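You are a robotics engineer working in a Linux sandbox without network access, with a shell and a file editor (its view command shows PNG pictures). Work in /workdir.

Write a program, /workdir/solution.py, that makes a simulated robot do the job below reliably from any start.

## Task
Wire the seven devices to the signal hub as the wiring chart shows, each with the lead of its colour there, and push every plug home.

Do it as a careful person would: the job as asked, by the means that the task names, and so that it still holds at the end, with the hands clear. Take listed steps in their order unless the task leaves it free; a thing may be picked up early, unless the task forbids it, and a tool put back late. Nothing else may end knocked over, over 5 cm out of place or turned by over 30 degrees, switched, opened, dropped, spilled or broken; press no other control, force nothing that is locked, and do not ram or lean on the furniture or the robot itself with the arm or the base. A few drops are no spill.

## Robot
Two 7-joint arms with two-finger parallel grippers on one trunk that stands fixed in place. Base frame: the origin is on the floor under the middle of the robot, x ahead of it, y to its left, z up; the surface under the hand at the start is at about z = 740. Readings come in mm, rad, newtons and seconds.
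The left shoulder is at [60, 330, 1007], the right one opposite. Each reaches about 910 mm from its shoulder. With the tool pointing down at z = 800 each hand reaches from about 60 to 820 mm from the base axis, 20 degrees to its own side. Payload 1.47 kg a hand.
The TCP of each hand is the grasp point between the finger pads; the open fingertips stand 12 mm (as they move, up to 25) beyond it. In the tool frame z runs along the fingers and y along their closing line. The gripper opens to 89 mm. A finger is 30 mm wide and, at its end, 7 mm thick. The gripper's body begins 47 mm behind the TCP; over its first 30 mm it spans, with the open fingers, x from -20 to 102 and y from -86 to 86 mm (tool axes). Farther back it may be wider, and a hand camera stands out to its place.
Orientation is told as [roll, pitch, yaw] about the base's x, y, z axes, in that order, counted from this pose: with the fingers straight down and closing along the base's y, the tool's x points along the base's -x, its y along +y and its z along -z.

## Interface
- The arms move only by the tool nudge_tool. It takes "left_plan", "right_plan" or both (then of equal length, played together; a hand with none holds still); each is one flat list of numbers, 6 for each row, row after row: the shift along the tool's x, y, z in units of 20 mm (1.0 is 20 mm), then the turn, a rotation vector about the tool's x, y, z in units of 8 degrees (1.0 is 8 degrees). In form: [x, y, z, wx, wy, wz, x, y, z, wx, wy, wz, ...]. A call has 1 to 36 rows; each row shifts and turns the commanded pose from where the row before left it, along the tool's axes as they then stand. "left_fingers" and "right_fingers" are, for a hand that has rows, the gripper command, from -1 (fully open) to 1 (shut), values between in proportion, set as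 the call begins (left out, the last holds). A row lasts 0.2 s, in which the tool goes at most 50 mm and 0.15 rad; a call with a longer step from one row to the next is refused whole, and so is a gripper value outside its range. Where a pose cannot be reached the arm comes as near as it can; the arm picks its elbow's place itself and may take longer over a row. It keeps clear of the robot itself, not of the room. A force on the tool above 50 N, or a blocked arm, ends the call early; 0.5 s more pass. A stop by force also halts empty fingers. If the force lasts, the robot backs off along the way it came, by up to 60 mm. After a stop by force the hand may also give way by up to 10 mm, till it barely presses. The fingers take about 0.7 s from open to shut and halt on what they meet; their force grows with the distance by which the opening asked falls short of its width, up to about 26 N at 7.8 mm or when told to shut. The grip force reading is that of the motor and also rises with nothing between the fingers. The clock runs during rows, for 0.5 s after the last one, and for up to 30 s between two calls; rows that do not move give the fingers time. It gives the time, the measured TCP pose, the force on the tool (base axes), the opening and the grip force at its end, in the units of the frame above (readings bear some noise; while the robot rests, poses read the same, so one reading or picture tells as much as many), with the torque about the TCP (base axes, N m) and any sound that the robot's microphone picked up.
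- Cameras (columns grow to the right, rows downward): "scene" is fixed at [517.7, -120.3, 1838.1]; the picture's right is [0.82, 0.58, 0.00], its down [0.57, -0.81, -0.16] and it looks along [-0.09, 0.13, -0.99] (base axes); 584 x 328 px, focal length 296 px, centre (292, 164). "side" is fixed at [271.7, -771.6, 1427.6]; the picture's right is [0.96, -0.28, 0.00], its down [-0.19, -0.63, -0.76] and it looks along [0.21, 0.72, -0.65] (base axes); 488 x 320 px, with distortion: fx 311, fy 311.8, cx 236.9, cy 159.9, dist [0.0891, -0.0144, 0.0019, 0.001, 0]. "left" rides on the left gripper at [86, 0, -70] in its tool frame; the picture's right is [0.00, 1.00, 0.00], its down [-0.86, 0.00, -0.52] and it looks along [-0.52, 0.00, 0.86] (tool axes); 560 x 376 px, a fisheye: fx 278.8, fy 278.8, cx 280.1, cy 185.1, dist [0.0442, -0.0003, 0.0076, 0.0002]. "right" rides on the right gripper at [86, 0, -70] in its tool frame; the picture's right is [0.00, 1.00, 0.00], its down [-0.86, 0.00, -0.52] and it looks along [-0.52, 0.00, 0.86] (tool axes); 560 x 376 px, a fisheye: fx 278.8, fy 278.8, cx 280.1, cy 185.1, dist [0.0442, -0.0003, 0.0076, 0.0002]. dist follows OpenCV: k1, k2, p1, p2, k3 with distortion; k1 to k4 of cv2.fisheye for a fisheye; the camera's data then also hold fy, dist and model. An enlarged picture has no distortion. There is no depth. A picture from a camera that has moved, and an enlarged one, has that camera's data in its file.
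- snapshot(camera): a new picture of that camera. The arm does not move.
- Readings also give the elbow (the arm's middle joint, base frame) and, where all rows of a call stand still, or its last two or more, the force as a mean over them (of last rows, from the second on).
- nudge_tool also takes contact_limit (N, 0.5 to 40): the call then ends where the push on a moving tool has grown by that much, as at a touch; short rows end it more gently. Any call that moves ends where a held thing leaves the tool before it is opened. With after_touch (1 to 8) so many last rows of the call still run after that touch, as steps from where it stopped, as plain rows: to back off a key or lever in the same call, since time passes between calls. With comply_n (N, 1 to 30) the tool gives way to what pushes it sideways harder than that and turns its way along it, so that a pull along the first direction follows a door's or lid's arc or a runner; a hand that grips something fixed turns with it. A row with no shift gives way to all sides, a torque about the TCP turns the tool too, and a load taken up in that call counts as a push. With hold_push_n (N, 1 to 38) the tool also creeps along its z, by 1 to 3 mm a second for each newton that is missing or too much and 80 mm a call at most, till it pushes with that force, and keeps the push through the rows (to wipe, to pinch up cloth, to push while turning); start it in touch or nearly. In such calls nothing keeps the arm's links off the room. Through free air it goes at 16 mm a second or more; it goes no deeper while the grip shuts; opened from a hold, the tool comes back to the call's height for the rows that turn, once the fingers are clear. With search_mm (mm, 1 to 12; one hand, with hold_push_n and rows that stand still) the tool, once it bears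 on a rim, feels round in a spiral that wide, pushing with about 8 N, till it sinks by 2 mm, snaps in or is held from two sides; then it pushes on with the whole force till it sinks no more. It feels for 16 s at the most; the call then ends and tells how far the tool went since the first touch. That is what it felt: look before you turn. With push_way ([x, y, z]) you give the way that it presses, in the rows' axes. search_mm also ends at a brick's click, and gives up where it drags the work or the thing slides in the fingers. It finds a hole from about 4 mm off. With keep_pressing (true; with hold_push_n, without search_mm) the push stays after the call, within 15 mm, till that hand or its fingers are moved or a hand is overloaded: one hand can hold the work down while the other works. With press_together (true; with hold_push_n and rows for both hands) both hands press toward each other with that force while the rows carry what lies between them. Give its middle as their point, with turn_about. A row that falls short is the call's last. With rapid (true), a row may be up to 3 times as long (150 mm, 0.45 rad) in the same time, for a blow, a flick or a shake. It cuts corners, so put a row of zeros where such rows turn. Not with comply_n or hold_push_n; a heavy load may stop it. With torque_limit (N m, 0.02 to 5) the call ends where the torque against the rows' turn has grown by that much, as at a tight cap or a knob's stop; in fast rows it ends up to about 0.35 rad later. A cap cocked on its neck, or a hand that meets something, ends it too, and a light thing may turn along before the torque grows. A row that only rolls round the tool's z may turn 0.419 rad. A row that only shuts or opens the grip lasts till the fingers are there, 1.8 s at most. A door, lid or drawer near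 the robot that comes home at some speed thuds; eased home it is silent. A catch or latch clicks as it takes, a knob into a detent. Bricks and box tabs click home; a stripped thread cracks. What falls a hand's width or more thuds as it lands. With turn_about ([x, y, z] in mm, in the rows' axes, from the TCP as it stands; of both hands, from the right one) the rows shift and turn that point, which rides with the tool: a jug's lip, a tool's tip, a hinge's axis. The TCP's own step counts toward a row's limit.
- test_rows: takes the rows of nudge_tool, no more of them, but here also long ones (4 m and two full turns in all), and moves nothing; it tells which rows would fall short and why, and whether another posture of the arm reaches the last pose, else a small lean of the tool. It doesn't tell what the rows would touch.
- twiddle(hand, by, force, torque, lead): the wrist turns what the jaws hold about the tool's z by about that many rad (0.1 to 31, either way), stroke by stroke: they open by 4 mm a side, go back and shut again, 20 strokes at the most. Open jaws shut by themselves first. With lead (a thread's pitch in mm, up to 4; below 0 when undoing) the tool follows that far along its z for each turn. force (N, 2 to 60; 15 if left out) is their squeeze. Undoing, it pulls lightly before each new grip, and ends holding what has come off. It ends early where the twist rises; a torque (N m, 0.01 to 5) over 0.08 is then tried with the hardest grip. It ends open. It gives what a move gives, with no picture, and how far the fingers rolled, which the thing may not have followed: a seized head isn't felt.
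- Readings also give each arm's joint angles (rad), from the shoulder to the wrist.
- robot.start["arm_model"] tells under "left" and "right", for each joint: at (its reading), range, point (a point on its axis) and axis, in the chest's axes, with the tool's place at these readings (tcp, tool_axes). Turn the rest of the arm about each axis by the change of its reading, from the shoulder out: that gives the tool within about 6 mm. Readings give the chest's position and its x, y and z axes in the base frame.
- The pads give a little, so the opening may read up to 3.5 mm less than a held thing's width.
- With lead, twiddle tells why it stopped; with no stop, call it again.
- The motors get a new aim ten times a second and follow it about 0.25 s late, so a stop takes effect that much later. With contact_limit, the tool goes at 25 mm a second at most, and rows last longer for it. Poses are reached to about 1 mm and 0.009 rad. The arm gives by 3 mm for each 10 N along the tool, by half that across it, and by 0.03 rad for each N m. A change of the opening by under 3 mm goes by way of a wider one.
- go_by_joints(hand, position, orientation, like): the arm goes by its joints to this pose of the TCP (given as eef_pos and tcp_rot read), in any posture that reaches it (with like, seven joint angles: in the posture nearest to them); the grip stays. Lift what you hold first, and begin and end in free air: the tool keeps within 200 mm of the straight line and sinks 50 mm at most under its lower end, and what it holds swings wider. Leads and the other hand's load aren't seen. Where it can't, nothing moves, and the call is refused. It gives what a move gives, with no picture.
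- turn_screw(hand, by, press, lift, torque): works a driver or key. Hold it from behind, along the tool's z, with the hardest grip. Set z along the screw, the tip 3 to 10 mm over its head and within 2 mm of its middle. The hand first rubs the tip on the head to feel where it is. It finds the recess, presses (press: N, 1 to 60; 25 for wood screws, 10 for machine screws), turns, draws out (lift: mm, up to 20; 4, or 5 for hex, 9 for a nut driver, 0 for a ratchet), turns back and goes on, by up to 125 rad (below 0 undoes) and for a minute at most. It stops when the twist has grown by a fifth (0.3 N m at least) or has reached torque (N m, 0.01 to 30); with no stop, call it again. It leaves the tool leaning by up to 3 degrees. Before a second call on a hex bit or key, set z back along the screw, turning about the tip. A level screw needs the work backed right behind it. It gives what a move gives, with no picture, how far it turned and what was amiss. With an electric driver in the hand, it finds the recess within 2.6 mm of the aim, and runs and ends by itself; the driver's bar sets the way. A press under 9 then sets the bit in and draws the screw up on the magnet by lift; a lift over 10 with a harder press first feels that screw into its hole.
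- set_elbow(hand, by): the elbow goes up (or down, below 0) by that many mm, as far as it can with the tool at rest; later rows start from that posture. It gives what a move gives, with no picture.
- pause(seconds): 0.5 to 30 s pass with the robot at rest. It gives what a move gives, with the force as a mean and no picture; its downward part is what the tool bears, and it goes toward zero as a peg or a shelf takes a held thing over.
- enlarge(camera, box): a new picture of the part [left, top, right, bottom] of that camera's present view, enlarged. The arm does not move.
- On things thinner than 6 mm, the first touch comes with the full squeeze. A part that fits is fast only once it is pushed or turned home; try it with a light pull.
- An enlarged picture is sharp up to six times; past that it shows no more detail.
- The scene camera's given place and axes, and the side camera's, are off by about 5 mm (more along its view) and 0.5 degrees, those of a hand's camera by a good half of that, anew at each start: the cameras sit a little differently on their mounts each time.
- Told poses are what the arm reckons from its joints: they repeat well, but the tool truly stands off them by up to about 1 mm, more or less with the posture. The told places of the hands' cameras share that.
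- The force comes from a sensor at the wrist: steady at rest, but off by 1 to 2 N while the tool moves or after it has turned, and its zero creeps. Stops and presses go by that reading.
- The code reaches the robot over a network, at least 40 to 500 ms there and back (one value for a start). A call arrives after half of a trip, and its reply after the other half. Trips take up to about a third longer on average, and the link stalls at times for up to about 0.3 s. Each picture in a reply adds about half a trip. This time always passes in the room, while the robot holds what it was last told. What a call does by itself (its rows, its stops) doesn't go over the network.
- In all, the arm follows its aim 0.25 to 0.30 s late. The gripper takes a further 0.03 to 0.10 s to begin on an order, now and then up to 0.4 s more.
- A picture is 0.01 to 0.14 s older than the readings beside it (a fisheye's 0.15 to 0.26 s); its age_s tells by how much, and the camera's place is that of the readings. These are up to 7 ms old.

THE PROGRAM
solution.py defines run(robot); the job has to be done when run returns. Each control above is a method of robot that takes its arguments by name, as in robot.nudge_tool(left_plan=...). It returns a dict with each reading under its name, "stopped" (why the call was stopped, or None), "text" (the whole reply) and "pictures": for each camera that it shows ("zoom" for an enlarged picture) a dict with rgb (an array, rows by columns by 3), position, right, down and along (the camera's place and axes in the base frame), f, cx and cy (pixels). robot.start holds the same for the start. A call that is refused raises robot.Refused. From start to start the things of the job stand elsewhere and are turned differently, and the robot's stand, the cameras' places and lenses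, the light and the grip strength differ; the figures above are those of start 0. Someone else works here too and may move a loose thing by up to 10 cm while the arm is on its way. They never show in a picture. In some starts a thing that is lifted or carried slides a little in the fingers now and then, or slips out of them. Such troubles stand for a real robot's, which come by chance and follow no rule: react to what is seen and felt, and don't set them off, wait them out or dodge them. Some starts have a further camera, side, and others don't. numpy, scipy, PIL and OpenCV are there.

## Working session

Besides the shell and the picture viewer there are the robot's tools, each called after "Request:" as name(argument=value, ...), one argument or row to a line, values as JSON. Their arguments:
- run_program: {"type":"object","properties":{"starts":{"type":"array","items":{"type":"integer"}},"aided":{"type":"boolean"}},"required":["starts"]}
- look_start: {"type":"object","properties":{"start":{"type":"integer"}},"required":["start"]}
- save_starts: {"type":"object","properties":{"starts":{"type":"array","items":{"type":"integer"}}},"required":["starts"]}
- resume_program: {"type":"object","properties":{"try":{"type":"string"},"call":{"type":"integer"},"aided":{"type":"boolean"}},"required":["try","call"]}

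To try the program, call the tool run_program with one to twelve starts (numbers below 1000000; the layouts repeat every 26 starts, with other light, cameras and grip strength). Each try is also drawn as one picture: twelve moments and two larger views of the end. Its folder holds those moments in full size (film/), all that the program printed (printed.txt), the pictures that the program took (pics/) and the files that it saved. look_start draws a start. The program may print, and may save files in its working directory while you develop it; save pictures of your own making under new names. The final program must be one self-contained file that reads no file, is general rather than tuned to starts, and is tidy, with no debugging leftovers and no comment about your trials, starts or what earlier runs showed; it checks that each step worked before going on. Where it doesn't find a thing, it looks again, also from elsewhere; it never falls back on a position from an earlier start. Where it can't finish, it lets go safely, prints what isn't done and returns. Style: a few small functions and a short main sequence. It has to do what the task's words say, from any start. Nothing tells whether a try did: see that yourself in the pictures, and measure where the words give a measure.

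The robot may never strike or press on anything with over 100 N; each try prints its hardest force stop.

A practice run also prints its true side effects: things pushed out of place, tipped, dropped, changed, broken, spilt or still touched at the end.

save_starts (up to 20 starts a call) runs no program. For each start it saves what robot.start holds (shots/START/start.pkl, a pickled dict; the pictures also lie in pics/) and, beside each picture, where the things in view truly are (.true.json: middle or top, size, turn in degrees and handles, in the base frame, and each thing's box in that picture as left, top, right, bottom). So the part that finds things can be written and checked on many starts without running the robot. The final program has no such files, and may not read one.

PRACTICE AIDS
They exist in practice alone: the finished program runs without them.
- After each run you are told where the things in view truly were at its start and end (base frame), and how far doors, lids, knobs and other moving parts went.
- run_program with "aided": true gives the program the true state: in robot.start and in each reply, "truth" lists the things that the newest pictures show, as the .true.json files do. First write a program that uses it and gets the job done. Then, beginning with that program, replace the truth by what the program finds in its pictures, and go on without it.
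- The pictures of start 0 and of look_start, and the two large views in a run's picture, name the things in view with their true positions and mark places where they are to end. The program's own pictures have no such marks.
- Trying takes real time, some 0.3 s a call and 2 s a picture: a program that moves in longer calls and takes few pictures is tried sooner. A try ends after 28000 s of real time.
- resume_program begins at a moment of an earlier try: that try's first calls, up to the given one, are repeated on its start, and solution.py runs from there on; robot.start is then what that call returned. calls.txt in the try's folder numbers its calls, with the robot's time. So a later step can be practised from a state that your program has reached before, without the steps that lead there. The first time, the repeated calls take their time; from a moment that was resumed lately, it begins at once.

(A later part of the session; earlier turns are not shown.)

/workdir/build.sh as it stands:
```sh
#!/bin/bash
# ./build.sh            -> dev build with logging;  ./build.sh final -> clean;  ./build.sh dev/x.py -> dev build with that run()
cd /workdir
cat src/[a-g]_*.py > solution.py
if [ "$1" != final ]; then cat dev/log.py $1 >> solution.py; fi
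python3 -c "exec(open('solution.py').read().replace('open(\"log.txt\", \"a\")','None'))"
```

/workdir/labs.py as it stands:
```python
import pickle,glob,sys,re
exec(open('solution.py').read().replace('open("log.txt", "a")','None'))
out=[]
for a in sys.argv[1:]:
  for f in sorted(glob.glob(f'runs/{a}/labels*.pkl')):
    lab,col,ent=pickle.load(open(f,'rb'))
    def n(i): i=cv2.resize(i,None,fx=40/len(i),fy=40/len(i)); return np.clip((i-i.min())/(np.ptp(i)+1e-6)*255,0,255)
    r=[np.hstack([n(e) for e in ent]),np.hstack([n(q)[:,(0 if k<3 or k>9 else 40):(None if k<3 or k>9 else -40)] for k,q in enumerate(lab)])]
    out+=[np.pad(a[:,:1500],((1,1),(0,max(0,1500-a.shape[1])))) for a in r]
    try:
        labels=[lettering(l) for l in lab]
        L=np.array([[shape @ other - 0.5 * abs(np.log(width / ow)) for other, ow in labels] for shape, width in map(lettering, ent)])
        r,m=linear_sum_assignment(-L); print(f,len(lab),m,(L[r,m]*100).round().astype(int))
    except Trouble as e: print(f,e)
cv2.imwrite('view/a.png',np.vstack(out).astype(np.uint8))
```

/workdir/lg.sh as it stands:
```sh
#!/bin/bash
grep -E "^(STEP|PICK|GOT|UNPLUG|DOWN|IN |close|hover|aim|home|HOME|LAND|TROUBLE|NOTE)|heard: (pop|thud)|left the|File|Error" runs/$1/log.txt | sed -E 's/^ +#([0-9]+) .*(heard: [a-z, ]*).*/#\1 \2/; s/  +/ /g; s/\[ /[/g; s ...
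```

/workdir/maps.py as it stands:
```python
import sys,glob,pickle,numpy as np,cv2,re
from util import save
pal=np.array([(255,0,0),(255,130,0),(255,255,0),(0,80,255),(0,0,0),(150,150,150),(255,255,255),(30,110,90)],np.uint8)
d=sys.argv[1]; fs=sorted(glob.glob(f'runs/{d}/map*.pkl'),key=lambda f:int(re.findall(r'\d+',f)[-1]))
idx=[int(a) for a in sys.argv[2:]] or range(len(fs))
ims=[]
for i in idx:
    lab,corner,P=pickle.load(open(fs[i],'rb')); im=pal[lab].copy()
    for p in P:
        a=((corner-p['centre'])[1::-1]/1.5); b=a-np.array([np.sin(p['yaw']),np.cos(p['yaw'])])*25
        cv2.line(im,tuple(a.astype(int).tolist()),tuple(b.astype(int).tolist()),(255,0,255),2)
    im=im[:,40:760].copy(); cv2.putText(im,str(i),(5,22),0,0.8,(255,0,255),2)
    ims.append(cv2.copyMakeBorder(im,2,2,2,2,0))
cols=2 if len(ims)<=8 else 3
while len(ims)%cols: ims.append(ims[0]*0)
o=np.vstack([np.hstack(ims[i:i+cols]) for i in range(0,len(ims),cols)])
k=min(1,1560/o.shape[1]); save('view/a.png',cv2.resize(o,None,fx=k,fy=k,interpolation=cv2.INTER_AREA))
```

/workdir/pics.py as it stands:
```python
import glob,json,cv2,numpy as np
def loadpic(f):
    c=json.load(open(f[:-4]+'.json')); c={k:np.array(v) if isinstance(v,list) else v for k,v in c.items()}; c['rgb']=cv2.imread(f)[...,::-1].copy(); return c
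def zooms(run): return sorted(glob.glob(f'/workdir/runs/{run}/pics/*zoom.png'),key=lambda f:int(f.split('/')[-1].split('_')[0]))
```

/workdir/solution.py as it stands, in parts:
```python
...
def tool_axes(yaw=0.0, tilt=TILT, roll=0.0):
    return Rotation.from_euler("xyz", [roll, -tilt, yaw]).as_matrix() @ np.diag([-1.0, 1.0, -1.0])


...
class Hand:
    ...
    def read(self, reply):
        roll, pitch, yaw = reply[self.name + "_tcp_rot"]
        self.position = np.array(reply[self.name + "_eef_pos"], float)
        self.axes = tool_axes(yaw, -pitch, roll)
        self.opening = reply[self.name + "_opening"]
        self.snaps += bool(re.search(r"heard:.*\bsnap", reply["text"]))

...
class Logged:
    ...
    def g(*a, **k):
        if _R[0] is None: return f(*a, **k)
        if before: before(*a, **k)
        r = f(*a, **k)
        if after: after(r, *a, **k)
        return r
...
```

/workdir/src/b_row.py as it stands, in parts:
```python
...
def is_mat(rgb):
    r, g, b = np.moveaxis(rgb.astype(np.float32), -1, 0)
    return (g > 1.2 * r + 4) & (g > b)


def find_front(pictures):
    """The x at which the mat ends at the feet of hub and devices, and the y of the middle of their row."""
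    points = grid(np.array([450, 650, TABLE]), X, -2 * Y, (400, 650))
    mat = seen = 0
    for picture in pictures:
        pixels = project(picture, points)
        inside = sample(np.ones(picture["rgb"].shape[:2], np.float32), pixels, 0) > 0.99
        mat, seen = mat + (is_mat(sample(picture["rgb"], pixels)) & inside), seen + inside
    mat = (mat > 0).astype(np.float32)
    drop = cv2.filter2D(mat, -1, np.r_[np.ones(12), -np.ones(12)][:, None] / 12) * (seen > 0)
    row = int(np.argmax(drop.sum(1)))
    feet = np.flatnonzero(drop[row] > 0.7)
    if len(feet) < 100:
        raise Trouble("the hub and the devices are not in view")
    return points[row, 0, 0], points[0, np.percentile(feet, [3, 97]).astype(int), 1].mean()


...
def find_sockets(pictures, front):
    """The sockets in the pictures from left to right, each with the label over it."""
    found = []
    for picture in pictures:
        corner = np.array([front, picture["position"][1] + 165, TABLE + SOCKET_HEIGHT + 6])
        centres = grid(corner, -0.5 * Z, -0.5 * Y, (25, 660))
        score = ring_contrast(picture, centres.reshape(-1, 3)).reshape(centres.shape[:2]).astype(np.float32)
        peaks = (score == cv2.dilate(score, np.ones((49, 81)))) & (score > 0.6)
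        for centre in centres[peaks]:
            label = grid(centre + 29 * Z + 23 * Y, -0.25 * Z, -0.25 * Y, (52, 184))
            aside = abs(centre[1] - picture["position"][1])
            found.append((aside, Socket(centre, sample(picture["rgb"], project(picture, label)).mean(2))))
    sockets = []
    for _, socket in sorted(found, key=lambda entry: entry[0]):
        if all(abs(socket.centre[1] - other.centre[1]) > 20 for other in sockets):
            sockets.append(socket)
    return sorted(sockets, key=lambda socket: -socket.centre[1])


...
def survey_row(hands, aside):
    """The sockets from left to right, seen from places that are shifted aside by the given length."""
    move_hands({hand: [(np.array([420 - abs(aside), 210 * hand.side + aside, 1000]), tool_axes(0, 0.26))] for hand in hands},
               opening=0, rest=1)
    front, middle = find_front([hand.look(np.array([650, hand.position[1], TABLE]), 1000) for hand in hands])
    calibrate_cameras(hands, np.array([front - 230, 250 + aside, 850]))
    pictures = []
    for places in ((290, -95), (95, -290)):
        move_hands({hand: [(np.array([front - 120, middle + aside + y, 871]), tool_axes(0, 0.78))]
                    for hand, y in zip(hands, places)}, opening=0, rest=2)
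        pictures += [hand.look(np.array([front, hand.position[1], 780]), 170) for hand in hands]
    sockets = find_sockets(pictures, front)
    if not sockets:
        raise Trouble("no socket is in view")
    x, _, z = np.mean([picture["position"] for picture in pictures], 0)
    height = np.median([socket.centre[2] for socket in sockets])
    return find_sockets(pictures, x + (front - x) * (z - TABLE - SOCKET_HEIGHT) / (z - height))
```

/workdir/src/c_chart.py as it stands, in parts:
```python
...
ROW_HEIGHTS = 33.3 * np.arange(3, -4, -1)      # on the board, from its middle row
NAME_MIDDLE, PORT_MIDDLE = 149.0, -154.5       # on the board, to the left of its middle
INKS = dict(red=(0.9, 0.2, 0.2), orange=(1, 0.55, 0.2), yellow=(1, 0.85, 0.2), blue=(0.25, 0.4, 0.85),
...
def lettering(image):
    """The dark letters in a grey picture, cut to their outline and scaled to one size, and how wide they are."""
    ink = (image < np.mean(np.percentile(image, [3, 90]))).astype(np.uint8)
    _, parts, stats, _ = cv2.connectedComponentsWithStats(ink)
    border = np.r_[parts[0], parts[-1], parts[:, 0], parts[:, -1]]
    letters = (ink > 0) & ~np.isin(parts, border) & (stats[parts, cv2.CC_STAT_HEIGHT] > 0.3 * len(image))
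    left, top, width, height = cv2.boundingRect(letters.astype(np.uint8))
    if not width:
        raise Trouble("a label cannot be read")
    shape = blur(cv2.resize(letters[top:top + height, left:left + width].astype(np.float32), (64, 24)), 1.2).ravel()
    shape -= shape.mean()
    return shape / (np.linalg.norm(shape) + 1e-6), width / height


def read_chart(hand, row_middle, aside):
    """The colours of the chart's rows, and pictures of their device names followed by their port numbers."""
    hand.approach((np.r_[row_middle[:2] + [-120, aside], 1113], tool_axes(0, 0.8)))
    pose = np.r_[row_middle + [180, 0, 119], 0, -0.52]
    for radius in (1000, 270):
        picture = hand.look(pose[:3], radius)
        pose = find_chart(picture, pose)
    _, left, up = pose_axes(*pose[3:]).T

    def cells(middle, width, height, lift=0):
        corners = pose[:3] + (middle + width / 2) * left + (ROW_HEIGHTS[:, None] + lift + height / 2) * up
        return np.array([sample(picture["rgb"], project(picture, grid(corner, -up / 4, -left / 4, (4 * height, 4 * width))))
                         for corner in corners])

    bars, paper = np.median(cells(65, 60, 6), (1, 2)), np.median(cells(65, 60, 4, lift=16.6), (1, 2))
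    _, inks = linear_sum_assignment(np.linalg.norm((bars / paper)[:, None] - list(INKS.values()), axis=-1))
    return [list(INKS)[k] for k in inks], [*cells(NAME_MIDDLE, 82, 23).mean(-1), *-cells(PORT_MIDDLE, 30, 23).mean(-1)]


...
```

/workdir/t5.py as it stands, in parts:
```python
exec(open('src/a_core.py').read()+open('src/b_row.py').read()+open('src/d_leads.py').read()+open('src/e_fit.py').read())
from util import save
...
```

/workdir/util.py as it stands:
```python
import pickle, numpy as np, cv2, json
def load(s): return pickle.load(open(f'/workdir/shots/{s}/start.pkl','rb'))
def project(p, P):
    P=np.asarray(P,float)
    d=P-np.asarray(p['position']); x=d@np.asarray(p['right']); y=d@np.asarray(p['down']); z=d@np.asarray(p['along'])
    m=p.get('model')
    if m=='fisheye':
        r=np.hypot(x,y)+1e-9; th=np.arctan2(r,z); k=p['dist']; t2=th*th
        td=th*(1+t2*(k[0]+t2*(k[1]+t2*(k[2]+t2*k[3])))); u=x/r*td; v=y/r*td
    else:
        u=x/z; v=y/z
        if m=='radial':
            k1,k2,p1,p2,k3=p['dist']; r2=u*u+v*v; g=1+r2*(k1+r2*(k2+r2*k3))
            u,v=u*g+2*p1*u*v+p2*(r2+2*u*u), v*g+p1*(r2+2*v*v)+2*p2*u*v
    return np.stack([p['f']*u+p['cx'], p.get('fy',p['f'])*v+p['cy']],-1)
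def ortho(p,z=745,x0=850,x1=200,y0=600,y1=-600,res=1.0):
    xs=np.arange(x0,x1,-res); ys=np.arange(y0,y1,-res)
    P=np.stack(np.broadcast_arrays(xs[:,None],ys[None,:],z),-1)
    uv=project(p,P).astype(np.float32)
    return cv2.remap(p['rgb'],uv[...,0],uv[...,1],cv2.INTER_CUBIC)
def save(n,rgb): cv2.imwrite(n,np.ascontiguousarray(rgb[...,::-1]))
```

```bash
cd /workdir && python3 - <<'E'
s=open('src/b_row.py').read()
s=s.replace('''    return (g > 1.2 * r + 4) & (g > b)
''','''    green = (g > 1.2 * r + 4) & (g > b)
    return green & (g - r > 0.25 * np.median(np.r_[g[green], 100]))
''')
s=s.replace("np.array([front - 120, middle + aside + y, 871]), tool_axes(0, 0.78)","np.array([front - 95, middle + aside + y, 888]), tool_axes(0, 0.55)")
s=s.replace("np.array([420 - abs(aside), 210 * hand.side + aside, 1000]), tool_axes(0, 0.26)","np.array([420, 210 * hand.side + aside, 1020]), tool_axes(0, 0.35)")
open('src/b_row.py','w').write(s)
s=open('src/c_chart.py').read()
s=s.replace("NAME_MIDDLE, PORT_MIDDLE = 149.0","NAME_MIDDLE, PORT_MIDDLE = 147.5").replace("cells(NAME_MIDDLE, 82, 23)","cells(NAME_MIDDLE, 80, 23)")
s=s.replace('''    letters = (ink > 0) & ~np.isin(parts, border) & (stats[parts, cv2.CC_STAT_HEIGHT] > 0.3 * len(image))
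''','''    large = stats[:, [cv2.CC_STAT_WIDTH, cv2.CC_STAT_HEIGHT]].min(1) > 0.2 * len(image)
    letters = (ink > 0) & ~np.isin(parts, border) & large[parts]
''')
open('src/c_chart.py','w').write(s)
E
./build.sh; python3 labs.py '015_*' | cut -c1-140; cat > t13.py <<'E'
exec(open('solution.py').read().replace('open("log.txt", "a")','None'))
from pics import *
for s in (6,7,13,16,19,22):
    z=zooms(f'015_start{s}'); P=[loadpic(f) for f in z]
    print(s,[np.round(find_front(P[k:k+2])).tolist() for k in range(len(P)-1) if abs(P[k]['position'][2]-1045)<6 and abs(P[k+1]['position'][2]-1045)<6 and P[k]['position'][1]>0])
E
python3 t13.py
```

```text
runs/015_start13/labels15.pkl 14 [ 0  1  2 10 11 12 13  4  3  6  5  7  9  8] [96 96 98 94 92 96 65 95 94 81 96 86 89 88]
runs/015_start16/labels15.pkl 13 [ 0  1  2 10 11 12  4  3  6  5  7  9  8] [97 97 99 98 97 98 84 91 95 95 93 96 92]
runs/015_start16/labels30.pkl 13 [ 0  1  2 10 11 12  4  3  6  5  7  9  8] [97 99 98 95 98 97 86 87 93 93 95 95 89]
runs/015_start16/labels45.pkl 13 [ 0  1  2 10 11 12  4  3  6  5  7  9  8] [97 98 98 98 97 96 83 89 96 89 92 97 91]
runs/015_start16/labels60.pkl 14 [ 0  1  2 10 11 12 13  4  3  6  5  7  9  8] [96 96 98 92 99 97 98 86 86 94 86 89 96 91]
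runs/015_start19/labels15.pkl 14 [ 0  1  2 10 11 12 13  4  3  6  5  7  9  8] [98 98 98 97 97 98 98 89 93 92 87 80 93 86]
runs/015_start19/labels30.pkl 14 [ 0  1  2 10 11 12 13  4  3  6  5  7  9  8] [95 96 98 97 99 98 99 85 89 91 89 87 93 88]
runs/015_start22/labels15.pkl 14 [ 0  1  2 10 11 12 13  4  3  6  5  7  9  8] [95 95 97 95 98 99 98 94 90 95 94 89 92 90]
runs/015_start6/labels15.pkl 14 [ 0  1  2 10 11 12 13  4  3  6  5  7  9  8] [96 99 98 97 96 98 97 92 90 89 91 86 93 84]
runs/015_start6/labels30.pkl 14 [ 0  1  2 10 11 12 13  4  3  6  5  7  9  8] [95 99 96 99 96 98 97 86 89 89 88 80 95 91]
runs/015_start6/labels45.pkl 14 [ 0  1  2 10 11 12 13  4  3  6  5  7  9  8] [95 99 98 97 99 97 96 87 92 92 92 87 95 93]
runs/015_start6/labels60.pkl 14 [ 0  1  2 10 11 12 13  4  3  6  5  7  9  8] [96 98 96 97 95 98 97 87 90 91 85 87 93 92]
runs/015_start7/labels15.pkl 14 [ 0  1  2 10 11 12 13  4  3  6  5  7  9  8] [95 97 95 97 96 96 95 97 98 98 95 92 96 95]
6 [[637.0, 45.0], [637.0, 19.0], [637.0, 46.0], [637.0, 13.0]]
7 [[583.0, 71.0]]
13 [[690.0, 90.0]]
16 [[587.0, 48.0], [587.0, 17.0], [587.0, 50.0], [587.0, 36.0]]
19 [[637.0, -44.0], [638.0, -60.0], [637.0, -43.0], [637.0, -48.0]]
22 [[583.0, -84.0]]
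```

```bash
cd /workdir && sed -i 's/feet = np.flatnonzero(drop\[row\] > 0.7)/feet = np.flatnonzero(drop[max(row - 8, 0):row + 8].max(0) > 0.8)/' src/b_row.py && ./build.sh && python3 t13.py; grep -h -A1 SOCKETS runs/015_*/log.txt | grep -v SOCK | awk '{gsub(/[][]/,""); if (NF>5) print ($1+$NF)/2}'
```

```text
6 [[637.0, 20.0], [637.0, 18.0], [637.0, 20.0], [637.0, 17.0]]
7 [[583.0, 18.0]]
13 [[690.0, 55.0]]
16 [[587.0, 17.0], [587.0, 15.0], [587.0, 18.0], [587.0, 15.0]]
19 [[637.0, 23.0], [638.0, 21.0], [637.0, 23.0], [637.0, 20.0]]
22 [[583.0, -86.0]]
20.2
19
-80
19.75
```

Request:
run_program(
  starts=[16,2],
)

```text
start 16: the program ran to its end; ended at 685 s after 413 calls; force stops 0; side effects: none; picture: runs/017_start16/film.png
truly, at the start (base frame, mm): white lead middle [381.0, 463.0, 743.0]; white plug middle [513.0, 417.0, 747.0], turned -120.0 degrees; white plug middle [486.0, 370.0, 747.0], turned -120.0 degrees; orange lead middle [395.0, 335.0, 743.0]; orange plug middle [534.0, 318.0, 747.0], turned -108.0 degrees; orange plug middle [517.0, 267.0, 747.0], turned -108.0 degrees; black lead middle [343.0, 179.0, 743.0]; black plug middle [483.0, 171.0, 747.0], turned -104.0 degrees; black plug middle [470.0, 119.0, 747.0], turned -104.0 degrees; yellow lead middle [373.0, -28.0, 744.0]; yellow plug middle [505.0, 23.0, 747.0], turned -78.0 degrees; yellow plug middle [510.0, -33.0, 747.0], turned -83.0 degrees; grey lead middle [383.0, -96.0, 744.0]; grey plug middle [521.0, -84.0, 747.0], turned -95.0 degrees; grey plug middle [518.0, -138.0, 747.0], turned -97.0 degrees; blue lead middle [310.0, -119.0, 744.0]
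truly, at the end (base frame, mm): white lead middle [437.0, -171.0, 759.0]; white plug middle [563.0, -59.0, 774.0], turned -90.0 degrees; white plug middle [564.0, -267.0, 774.0], turned -90.0 degrees; orange lead middle [441.0, 251.0, 755.0]; orange plug middle [563.0, 377.0, 774.0], turned -90.0 degrees; orange plug middle [564.0, 131.0, 774.0], turned -90.0 degrees; black lead middle [437.0, -18.0, 759.0]; black plug middle [564.0, 93.0, 774.0], turned -89.0 degrees; black plug middle [564.0, -127.0, 774.0], turned -155.0 degrees; yellow lead middle [448.0, 233.0, 767.0]; yellow plug middle [564.0, 307.0, 775.0], turned 16.0 degrees; yellow plug middle [564.0, 169.0, 775.0], turned -90.0 degrees; grey lead middle [471.0, -169.0, 771.0]; grey plug middle [564.0, -336.0, 774.0], turned 87.0 degrees; grey plug middle [564.0, -21.0, 775.0], turned 157.0 degrees; blue lead middle [433.0, 137.0, 760.0]
All seven leads are wired.

start 2: the program ran to its end; ended at 679 s after 408 calls; force stops 0; side effects: none; picture: runs/017_start2/film.png
truly, at the start (base frame, mm): white lead middle [540.0, 362.0, 745.0]; white plug middle [652.0, 445.0, 747.0], turned -68.0 degrees; white plug middle [676.0, 397.0, 747.0], turned -66.0 degrees; orange lead middle [528.0, 347.0, 744.0]; orange plug middle [666.0, 324.0, 748.0], turned -109.0 degrees; orange plug middle [647.0, 274.0, 747.0], turned -108.0 degrees; black lead middle [534.0, 188.0, 743.0]; black plug middle [667.0, 232.0, 747.0], turned -83.0 degrees; black plug middle [673.0, 178.0, 747.0], turned -83.0 degrees; yellow lead middle [529.0, 86.0, 743.0]; yellow plug middle [669.0, 83.0, 747.0], turned -102.0 degrees; yellow plug middle [657.0, 30.0, 747.0], turned -102.0 degrees; grey lead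 middle [502.0, -59.0, 744.0]; grey plug middle [638.0, -27.0, 747.0], turned -82.0 degrees; grey plug middle [639.0, -81.0, 747.0], turned -95.0 degrees; blue lead middle [462.0, -114.0, 744.0]
truly, at the end (base frame, mm): white lead middle [586.0, -111.0, 757.0]; white plug middle [714.0, -9.0, 774.0], turned -90.0 degrees; white plug middle [713.0, -217.0, 774.0], turned -90.0 degrees; orange lead middle [593.0, 304.0, 752.0]; orange plug middle [713.0, 427.0, 773.0], turned -90.0 degrees; orange plug middle [714.0, 181.0, 774.0], turned -90.0 degrees; black lead middle [588.0, 29.0, 754.0]; black plug middle [714.0, 143.0, 774.0], turned -90.0 degrees; black plug middle [714.0, -77.0, 773.0], turned -88.0 degrees; yellow lead middle [581.0, 283.0, 759.0]; yellow plug middle [714.0, 357.0, 774.0], turned -90.0 degrees; yellow plug middle [714.0, 219.0, 775.0], turned 174.0 degrees; grey lead middle [605.0, -125.0, 758.0]; grey plug middle [714.0, -287.0, 774.0], turned 90.0 degrees; grey plug middle [714.0, 29.0, 773.0], turned 89.0 degrees; blue lead middle [589.0, 199.0, 769.0]
Trying again: the fingers find no room
Trying again: the left hand did not arrive (out of reach)
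All seven leads are wired.
```

```bash
cd /workdir; ./lg.sh 017_start16; ./lg.sh 017_start2; python3 maps.py 017_start16 | tail -1
```

```text
STEP 0#15|l black [480 172] -15|close 1.55 0.0|hover [478.4 171.4 747.1] [-14 0.6] 0.77|GOT 15.2|LAND [362 29]|aim [3.1 -0.8 -2.8] [0.3 1.1] 0.86|IN 92.0
 1#36|l black [411 12] 7|close 1.55 0.0|hover [406.7 11.8 747.4] [8.7 0.5] 0.8|GOT 15.2|aim [2.6 -0.7 -2.4] [0.3 1.3] 0.74|IN -127.0
 2#55|l orange [516 268] -15|close 1.52 0.0|hover [511.9 267.2 747.5] [-18 0.8] 0.85|GOT 15.2|LAND [362 239]|aim [2.1 -0.9 -2.7] [0.3 1.4] 0.85|IN 129.0
 3#76|l orange [382 223] 15|close 1.5 0.0|hover [381.3 221.7 747.6] [10.9 0.4] 0.84|GOT 15.2|aim [1.2 -1 -4.8] [0.3 10.1] 0.78|IN 376.0
 4#95|r yellow [508 -35] 7|close 1.58 0.0|hover [504.1 -33.1 747.3] [7.2 0.4] 0.87|GOT 15.2|LAND [362 99]|aim [1.8 0.4 -2.9] [-0.2 -0] 0.87|aim [1.6 0.4 -3.1] [-0.1 0.3] 0.86|IN 167.0
 5#122|l yellow [388 99] -68|close 1.54 0.0|hover [386.8 96.4 747.4] [-69.7 0] 0.74|GOT 15.2|aim [2 -0.8 -3.6] [-0.2 1.1] 0.85|aim [1.7 -0.8 -3.2] [-0.4 0.1] 0.85|IN 306.0
 6#147|r blue [447 -146] 0|close 1.59 0.2|hover [443.3 -146.1 747.3] [-1.4 0.3] 0.81|GOT 15.2|LAND [362 139]|aim [3 0.2 -2.1] [-0.3 1.1] 0.89|aim [3.1 0.2 -2.1] [-0.5 -0.4] 0.89|IN 54.0
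 7#174|l blue [427 160] 15|close 1.57 0.5|hover [422.1 161 747.9] [12.8 1.9] 0.55|GOT 17.9|aim [-0.4 -0.7 3.7] [-0.1 -0.2] 0.71|IN 236.0
 8#193|r grey [508 -168] -45|close 1.38 0.0|hover [504.4 -166 747.3] [-46.3 0.2] 0.77|GOT 15.2|LAND [392 -251]|aim [3.6 0.3 -3.3] [-0.1 5.1] 0.84|aim [1.5 0.2 -2.4] [-0.1 -0.5] 0.84|IN -21.0
 9#220|r grey [474 -185] -38|close 1.39 0.0|hover [472.8 -182.7 747.4] [-36 -0.1] 0.78|GOT 15.2|aim [3.6 0.3 -2.4] [-0.3 2.4] 0.83|IN -337.0
 10#239|r red [457 -375] 0|close 1.5 0.0|hover [455.2 -374.9 747.5] [3.1 0.4] 0.85|GOT 15.2|LAND [362 -211]|aim [2.9 0.2 -2.8] [-0.4 -0.1] 0.88|IN 17.0
 11#260|r red [361 -263] -68|close 1.5 0.0|hover [359.5 -264.2 747.3] [-70.5 -0.1] 0.7|GOT 15.2|aim [2.5 0.3 -3.1] [-0.7 0.3] 0.83|IN -197.0
 12#279|l white [514 417] -30|close 1.52 0.0|hover [509.3 417.8 747.6] [-29.9 0.4] 0.78|GOT 15.2|LAND [362 -181]|aim [2.3 -1 -2.3] [0.1 0.8] 0.8|IN -59.0
 13#301|r white [391 -158] 15|close 1.48 1.1|hover [387.1 -158.2 748.3] [14.1 8.5] 0.63|GOT 16.4|aim [-0.3 0.6 1.5] [-0.4 8] 0.71|IN -267.0
 14#320|home [-0.9 0.5 0.2] [0.3 2.4] 0.72|HOME orange True|home [0.6 0.4 0] [-0.4 -1.5] 0.73|HOME yellow True|home [0.4 0.5 0.1] [0.1 0.7] 0.52|HOME blue True|home [-0.4 0.5 0.1] [0.2 -0.7] 0.68|HOME red True|home [-0.4 0.5 0] [0.1 -1.2] 0.65|HOME grey False|UNPLUG r grey -21.0|#331 heard: pop|DOWN [362 49]
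 15#336|l grey [364 51] 22|close 1.36 0.0|hover [360.4 51.4 747.6] [18.5 0.3] 0.54|GOT 17.9|aim [1.4 -0.4 0.5] [0.6 -0.9] 0.71|aim [1.1 -0.3 0.4] [0.4 0.5] 0.7|IN -21.0
 16#361|home [-1.4 -0.3 0.2] [0.5 2.1] 0.72|HOME orange True|home [0.2 0.5 0] [-0.4 -1.5] 0.73|HOME yellow True|home [-0.1 0.5 0.1] [0.1 0.6] 0.53|HOME blue True|home [-0.6 0.4 0.3] [1.2 -0.2] 0.68|HOME red True|home [-0.2 0.3 0.1] [-0.5 -1.4] 0.48|HOME grey False|UNPLUG r grey -21.0|#372 heard: pop|DOWN [437 -1]
 17#377|l grey [438 3] -22|close 1.27 0.1|hover [434.9 1.8 747.5] [-26.4 0.2] 0.72|GOT 14.8|aim [2.2 -0.9 -3.2] [0.3 1] 0.81|IN -21.0
 18#396|home [-1.1 -0.4 0.2] [0.4 2.2] 0.72|HOME orange True|home [0.4 0.4 0] [-0.4 -1.4] 0.73|HOME yellow True|home [0.1 0.4 0.1] [0 0.7] 0.53|HOME blue True|home [-0.4 0.6 0.1] [0.2 -0.3] 0.69|HOME red True|home [-1.9 0.4 0.2] [0.2 1.5] 0.77|HOME white True|home [-0.7 0.4 0] [-0 0.6] 0.6|HOME black True|home [-0.1 0.5 0.1] [-0.7 -0.7] 0.72|HOME yellow True|home [-0.1 0.2 0.2] [-0.9 0.2] 0.72|HOME orange True|home [-0.3 0 0.3] [1.6 0.2] 0.64|HOME black True|home [0.4 0 0.2] [1.1 -1] 0.67|HOME blue True|home [0.4 -0.9 0.2] [-0.2 -0] 0.67|HOME red True|home [-1 -0.1 0.2] [-0.4 0] 0.67|HOME red True|home [-0.4 0.1 0.3] [-1.3 3.2] 0.55|HOME white True|home [-1.2 2.1 0] [-2.6 1.3] 0.59|HOME grey True|
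STEP 0#15|l black [663 233] 7|close 1.6 0.0|hover [661.9 232.4 747.2] [6.9 0.8] 0.79|GOT 15.1|LAND [527 1]|aim [2.4 1 -2.8] [-0.1 1] 0.87|IN 142.0
 1#36|r black [686 13] 0|close 1.45 1.2|hover [683.3 13.1 747.7] [0.9 0.3] 0.84|TROUBLE the fingers find no room
 2#47|UNPLUG l black 142.0|#57 heard: pop|LAND [512 -9]|aim [1.3 1.3 -1.2] [-0.2 1.1] 0.89|IN 142.0
 3#68|r black [554 -50] -30|close 1.51 0.9|hover [552.5 -48.6 747.5] [-31.5 -1] 0.61|GOT 17.7|aim [-6 0.3 2.6] [-0.2 -9.7] 0.65|aim [-6.3 0.3 1.3] [-0.3 -0.3] 0.67|IN -77.0
 4#93|l orange [645 278] -15|close 1.49 0.0|hover [641.8 276.5 747.6] [-18.4 0.4] 0.81|GOT 14.8|LAND [527 241]|aim [2.4 1 -2.2] [-0.3 0.9] 0.86|IN 181.0
 5#114|l orange [668 227] -15|close 1.54 0.0|hover [665.7 226.8 747.6] [-13 0.7] 0.84|GOT 14.8|aim [2.1 1.1 -2.6] [-0.4 0.6] 0.84|IN 429.0
 6#133|l yellow [695 7] 0|close 1.53 0.0|hover [688.6 9.7 747.5] [3.3 0.7] 0.86|GOT 14.8|LAND [512 421]|aim [3.6 1 -2.4] [-0.2 0.8] 0.85|aim [3.4 0.8 -2] [-0.4 0.1] 0.86|IN 219.0
 7#160|l yellow [600 422] 38|close 1.54 0.8|hover [597.4 421.1 747.5] [40.5 0.6] 0.81|GOT 15.1|aim [2.8 1 -3.2] [-0.1 1.4] 0.85|IN 358.0
 8#179|l blue [599 -133] -15|close 1.59 0.0|hover [595.4 -130.9 747.4] [-14.3 0.5] 0.79|GOT 14.8|LAND [512 171]|aim [2.1 1.1 -3.3] [-0.2 0.7] 0.84|IN 104.0
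 9#200|l blue [503 178] 90|close 1.57 0.0|hover [503.2 177.3 747.6] [88 0.3] 0.75|GOT 15.1|aim [1.4 1.1 -3] [0.6 1.1] 0.85|TROUBLE the left hand did not arrive (out of reach)|DOWN [602 281]
 10#220|l blue [603 281] 0|close 1.6 0.0|hover [601.2 281.7 747.4] [0.8 0.6] 0.78|GOT 14.8|aim [2.2 1.1 -2.9] [0.4 -0] 0.86|IN 288.0
 11#239|r red [663 -266] -7|close 1.49 0.0|hover [662.3 -266.7 747.5] [-11.3 0.6] 0.88|GOT 14.8|LAND [572 51]|aim [2.5 0.2 -2.6] [-0.2 1.2] 0.88|IN -147.0
 12#260|l red [609 44] 15|close 1.56 0.0|hover [602.4 45.6 747.6] [14 0.1] 0.8|GOT 14.8|aim [1.9 1 -2.6] [-0.1 -0.1] 0.87|IN 66.0
 13#279|r grey [624 -8] 45|close 1.42 0.0|hover [628.9 -7 747.5] [51.3 1.1] 0.74|GOT 14.8|LAND [572 -189]|aim [2.4 0.5 -2.1] [-0.1 1.7] 0.86|IN -286.0
 14#300|r grey [548 -232] -7|close 1.37 0.0|hover [543.8 -231.6 747.4] [-7.4 0.8] 0.79|GOT 14.8|DOWN [587 -179]
 15#315|r grey [591 -179] 0|close 1.35 0.0|hover [586.3 -178.4 747.4] [-0.6 0.3] 0.78|GOT 15.1|DOWN [527 -229]
 16#330|l grey [530 -221] -15|close 1.36 0.0|hover [529.2 -220.1 747.8] [-13.8 -0] 0.55|GOT 17.7|aim [-3.2 0.8 2.6] [-0.2 -2.1] 0.73|IN 29.0
 17#349|l white [651 445] 45|close 1.48 1.0|hover [648.7 441.8 747.5] [43.3 0.3] 0.7|GOT 14.8|LAND [512 -109]|aim [0.4 0.9 -1.9] [0.1 0.7] 0.79|IN -9.0
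 18#371|r white [491 -107] -30|close 1.45 0.0|hover [487.3 -106.7 747.2] [-32 0.2] 0.79|GOT 15.1|aim [2.3 0.7 -1.9] [-0.5 1] 0.67|IN -216.0
 19#390|home [-1.9 0 0.4] [-0.4 3] 0.68|HOME orange True|home [-1.1 0.2 0] [0.2 -0.9] 0.7|HOME yellow True|home [-0.7 -0.1 0.2] [-0.3 -0.9] 0.61|HOME blue True|home [1.9 2 0.4] [0.7 0.6] 0.67|HOME red True|home [-0.3 0.3 -0] [0.1 0.7] 0.54|HOME grey True|home [0.2 0.4 0.1] [-1 -0.4] 0.67|HOME white True|home [-0.5 0.8 0] [-0.6 2.2] 0.48|HOME black True|home [-0.5 2.9 0.2] [-0.1 -1.3] 0.69|HOME yellow True|home [-0.2 2.1 0.4] [-0.4 2.2] 0.71|HOME orange True|home [-0.7 2.3 0.1] [0.6 -0.4] 0.61|HOME black True|home [-1.6 3 0.1] [0.2 1.6] 0.7|HOME blue True|home [-0.7 2.5 0] [-0.2 -0.3] 0.65|HOME red True|home [0.8 -0.2 0.2] [-0.2 -0.4] 0.68|HOME red True|home [-0.2 -0.5 0.1] [-0.2 1] 0.59|HOME white True|home [0.2 -0.3 0] [-0.3 -0.1] 0.62|HOME grey True|
```

View /workdir/runs/017_start16/film.png

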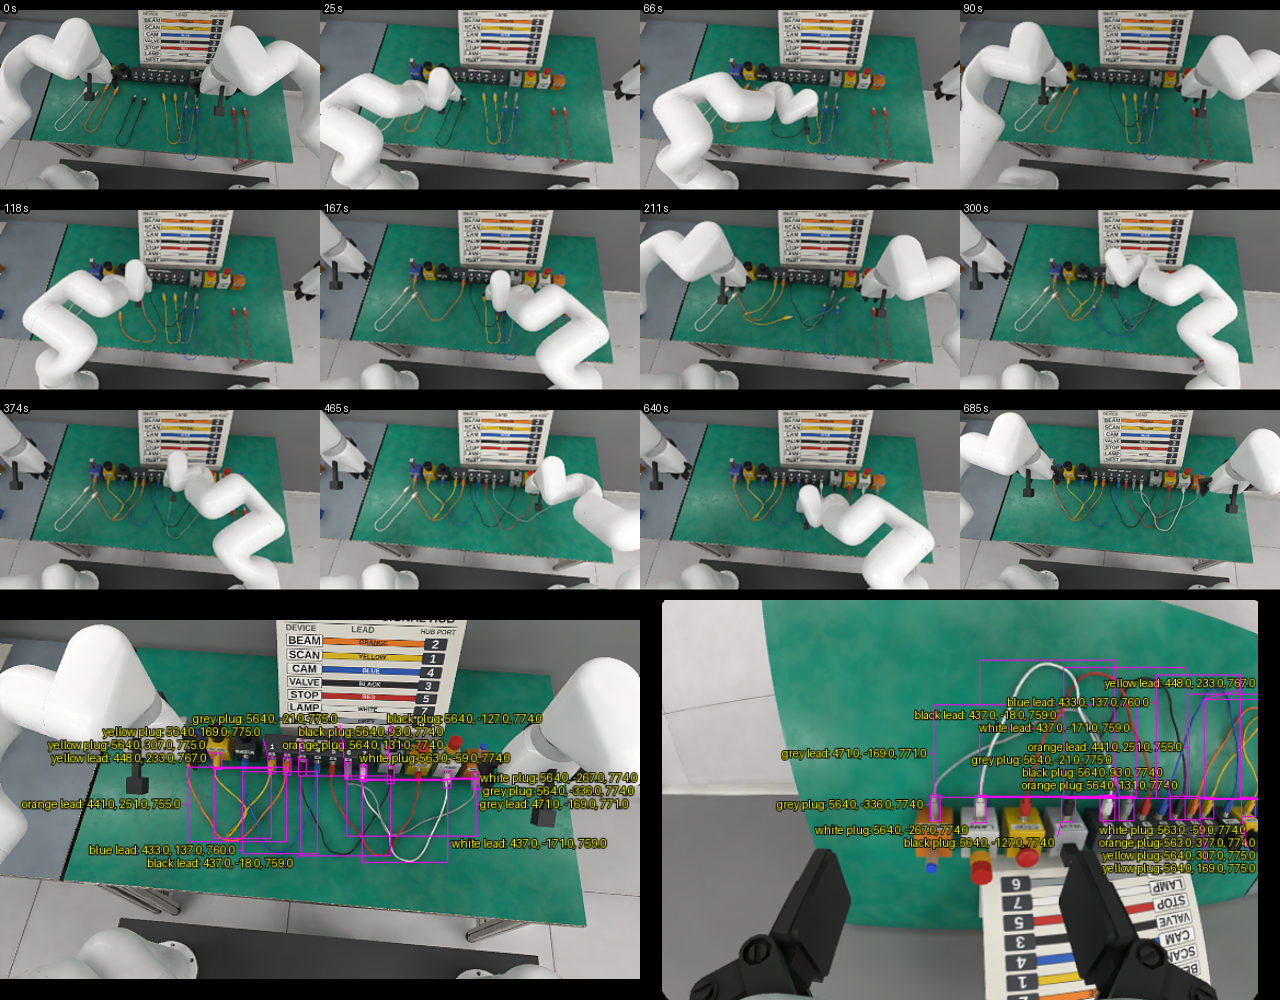

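```bash
cd /workdir && for r in 017_start16 017_start2; do grep -E "^aim|contact_limit': (3|13)|search_mm|^IN" runs/$r/log.txt | grep -v "rows. {'contact_limit': 3} at \[[0-9.]*, [-0-9.]*, 7[67]" | sed -E "s/stopped in row.*asked[^[]*//; s/\{'contact_limit': /cl/; s/'hold_push_n': 16, //; s/ t[0-9]+ / /" | cut -c1-230 | grep -B2 -A0 search_mm ; done; grep -B4 -A3 "did not arrive" runs/017_start2/log.txt | cut -c1-400
```

```text
aim [ 1.6  0.4 -3.1] [-0.1  0.3] 0.86
   #119 r rows11 cl3} at [544.7, 168.6, 796.3] [0.004, -0.171, 0.004] F[0.2, 0.4, 0.9] op14.8 
   #120 r rows2 {'search_mm': 5} at [555.5, 169.7, 798.4] [-0.028, -0.107, -0.005] F[-1.5, -1.1, 0.8] op14.8 stopped in row 2 (right hand): it sank and bears again, or is held from two sides; the commanded pose is now the measured
--
aim [ 1.7 -0.8 -3.2] [-0.4  0.1] 0.85
   #144 l rows12 cl3} at [546.6, 307.4, 796.9] [-0.003, -0.155, -0.007] F[0.1, 0.3, 0.3] op14.8 
   #145 l rows2 {'search_mm': 5} at [556.9, 307.8, 798.2] [-0.007, -0.096, -0.014] F[-1.1, 0.3, -0.2] op14.8 stopped in row 2 (left hand): it sank and bears again, or is held from two sides; the commanded pose is now the measured 
--
aim [ 3.1  0.2 -2.1] [-0.5 -0.4] 0.89
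   #171 r rows12 cl3} at [545.0, 55.1, 795.2] [-0.009, -0.152, -0.002] F[0.0, 0.0, 0.2] op14.8 
   #172 r rows2 {'search_mm': 5} at [554.9, 55.5, 796.2] [-0.039, -0.112, 0.01] F[-0.8, -0.8, 0.3] op14.8 stopped in row 2 (right hand): it sank and bears again, or is held from two sides; the commanded pose is now the measured on
--
aim [ 1.5  0.2 -2.4] [-0.1 -0.5] 0.84
   #217 r rows12 cl3} at [545.4, -21.3, 796.8] [0.003, -0.093, 0.003] F[0.3, -0.2, 0.2] op14.8 
   #218 r rows2 {'search_mm': 5} at [555.7, -20.5, 798.3] [-0.023, -0.042, 0.002] F[-0.9, -0.5, 0.0] op14.8 stopped in row 2 (right hand): it sank and bears again, or is held from two sides; the commanded pose is now the measured 
--
aim [ 1.1 -0.3  0.4] [0.4 0.5] 0.7
   #358 l rows12 cl3} at [545.1, -21.5, 793.6] [0.004, -0.181, 0.002] F[0.4, 0.2, 0.1] op17.6 
   #359 l rows2 {'search_mm': 5} at [555.5, -21.4, 794.8] [0.018, -0.138, -0.007] F[-0.8, 0.1, 0.3] op17.6 stopped in row 2 (left hand): it sank and bears again, or is held from two sides; the commanded pose is now the measured on
aim [-6.3  0.3  1.3] [-0.3 -0.3] 0.67
   #90 r rows12 cl3} at [694.4, -77.1, 793.9] [-0.002, -0.34, 0.0] F[-1.4, -0.1, -0.3] op17.7 
   #91 r rows2 {'search_mm': 5} at [705.4, -77.3, 792.6] [0.01, -0.265, -0.003] F[-0.4, 0.1, -0.5] op17.7 stopped in row 2 (right hand): it sank and bears again, or is held from two sides; the commanded pose is now the measured on
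--
aim [ 3.4  0.8 -2. ] [-0.4  0.1] 0.86
   #157 l rows11 cl3} at [694.6, 219.4, 795.9] [-0.002, -0.155, -0.007] F[0.4, -0.2, 0.0] op14.8 
   #158 l rows2 {'search_mm': 5} at [704.8, 219.2, 797.6] [0.007, -0.103, -0.005] F[-0.5, 0.2, -0.2] op14.8 stopped in row 2 (left hand): it sank and bears again, or is held from two sides; the commanded pose is now the measured o
   #213 t373 l rows7 {} at [666.5, 284.5, 790.9] [0.016, -0.176, 0.007] F[0.1, 0.0, -0.5] op15.1  
   #214 enlarge {'camera': 'left', 'box': [195, 184, 364, 353]} 
aim [ 1.4  1.1 -3. ] [0.6 1.1] 0.85
   #215 t374 l rows5 {} at [666.5, 284.5, 790.9] [0.016, -0.176, 0.007] F[0.0, 0.0, -0.8] op15.1  ['left hand out of reach, approached as far as the arm can: row 1 (row 1: joint 3, 7 at its end (1 is at the shoulder); short by 9.0 mm and 0.035 rad)']
TROUBLE the left hand did not arrive (out of reach)
   #216 t376 l rows5 {} at [622.1, 284.2, 900.1] [0.002, -0.167, 0.0] F[-0.3, -0.2, -0.8] op15.1  
DOWN [602. 281.]
   #217 t378 l rows6 {} at [598.1, 281.8, 791.6] [-0.003, -0.175, 0.002] F[0.1, -0.3, -0.4] op15.1  
```

```bash
cd /workdir && python3 maps.py 017_start2 0 1 2 3 4 5 6 7 9 13 14 17
```

```text
(no output)
```

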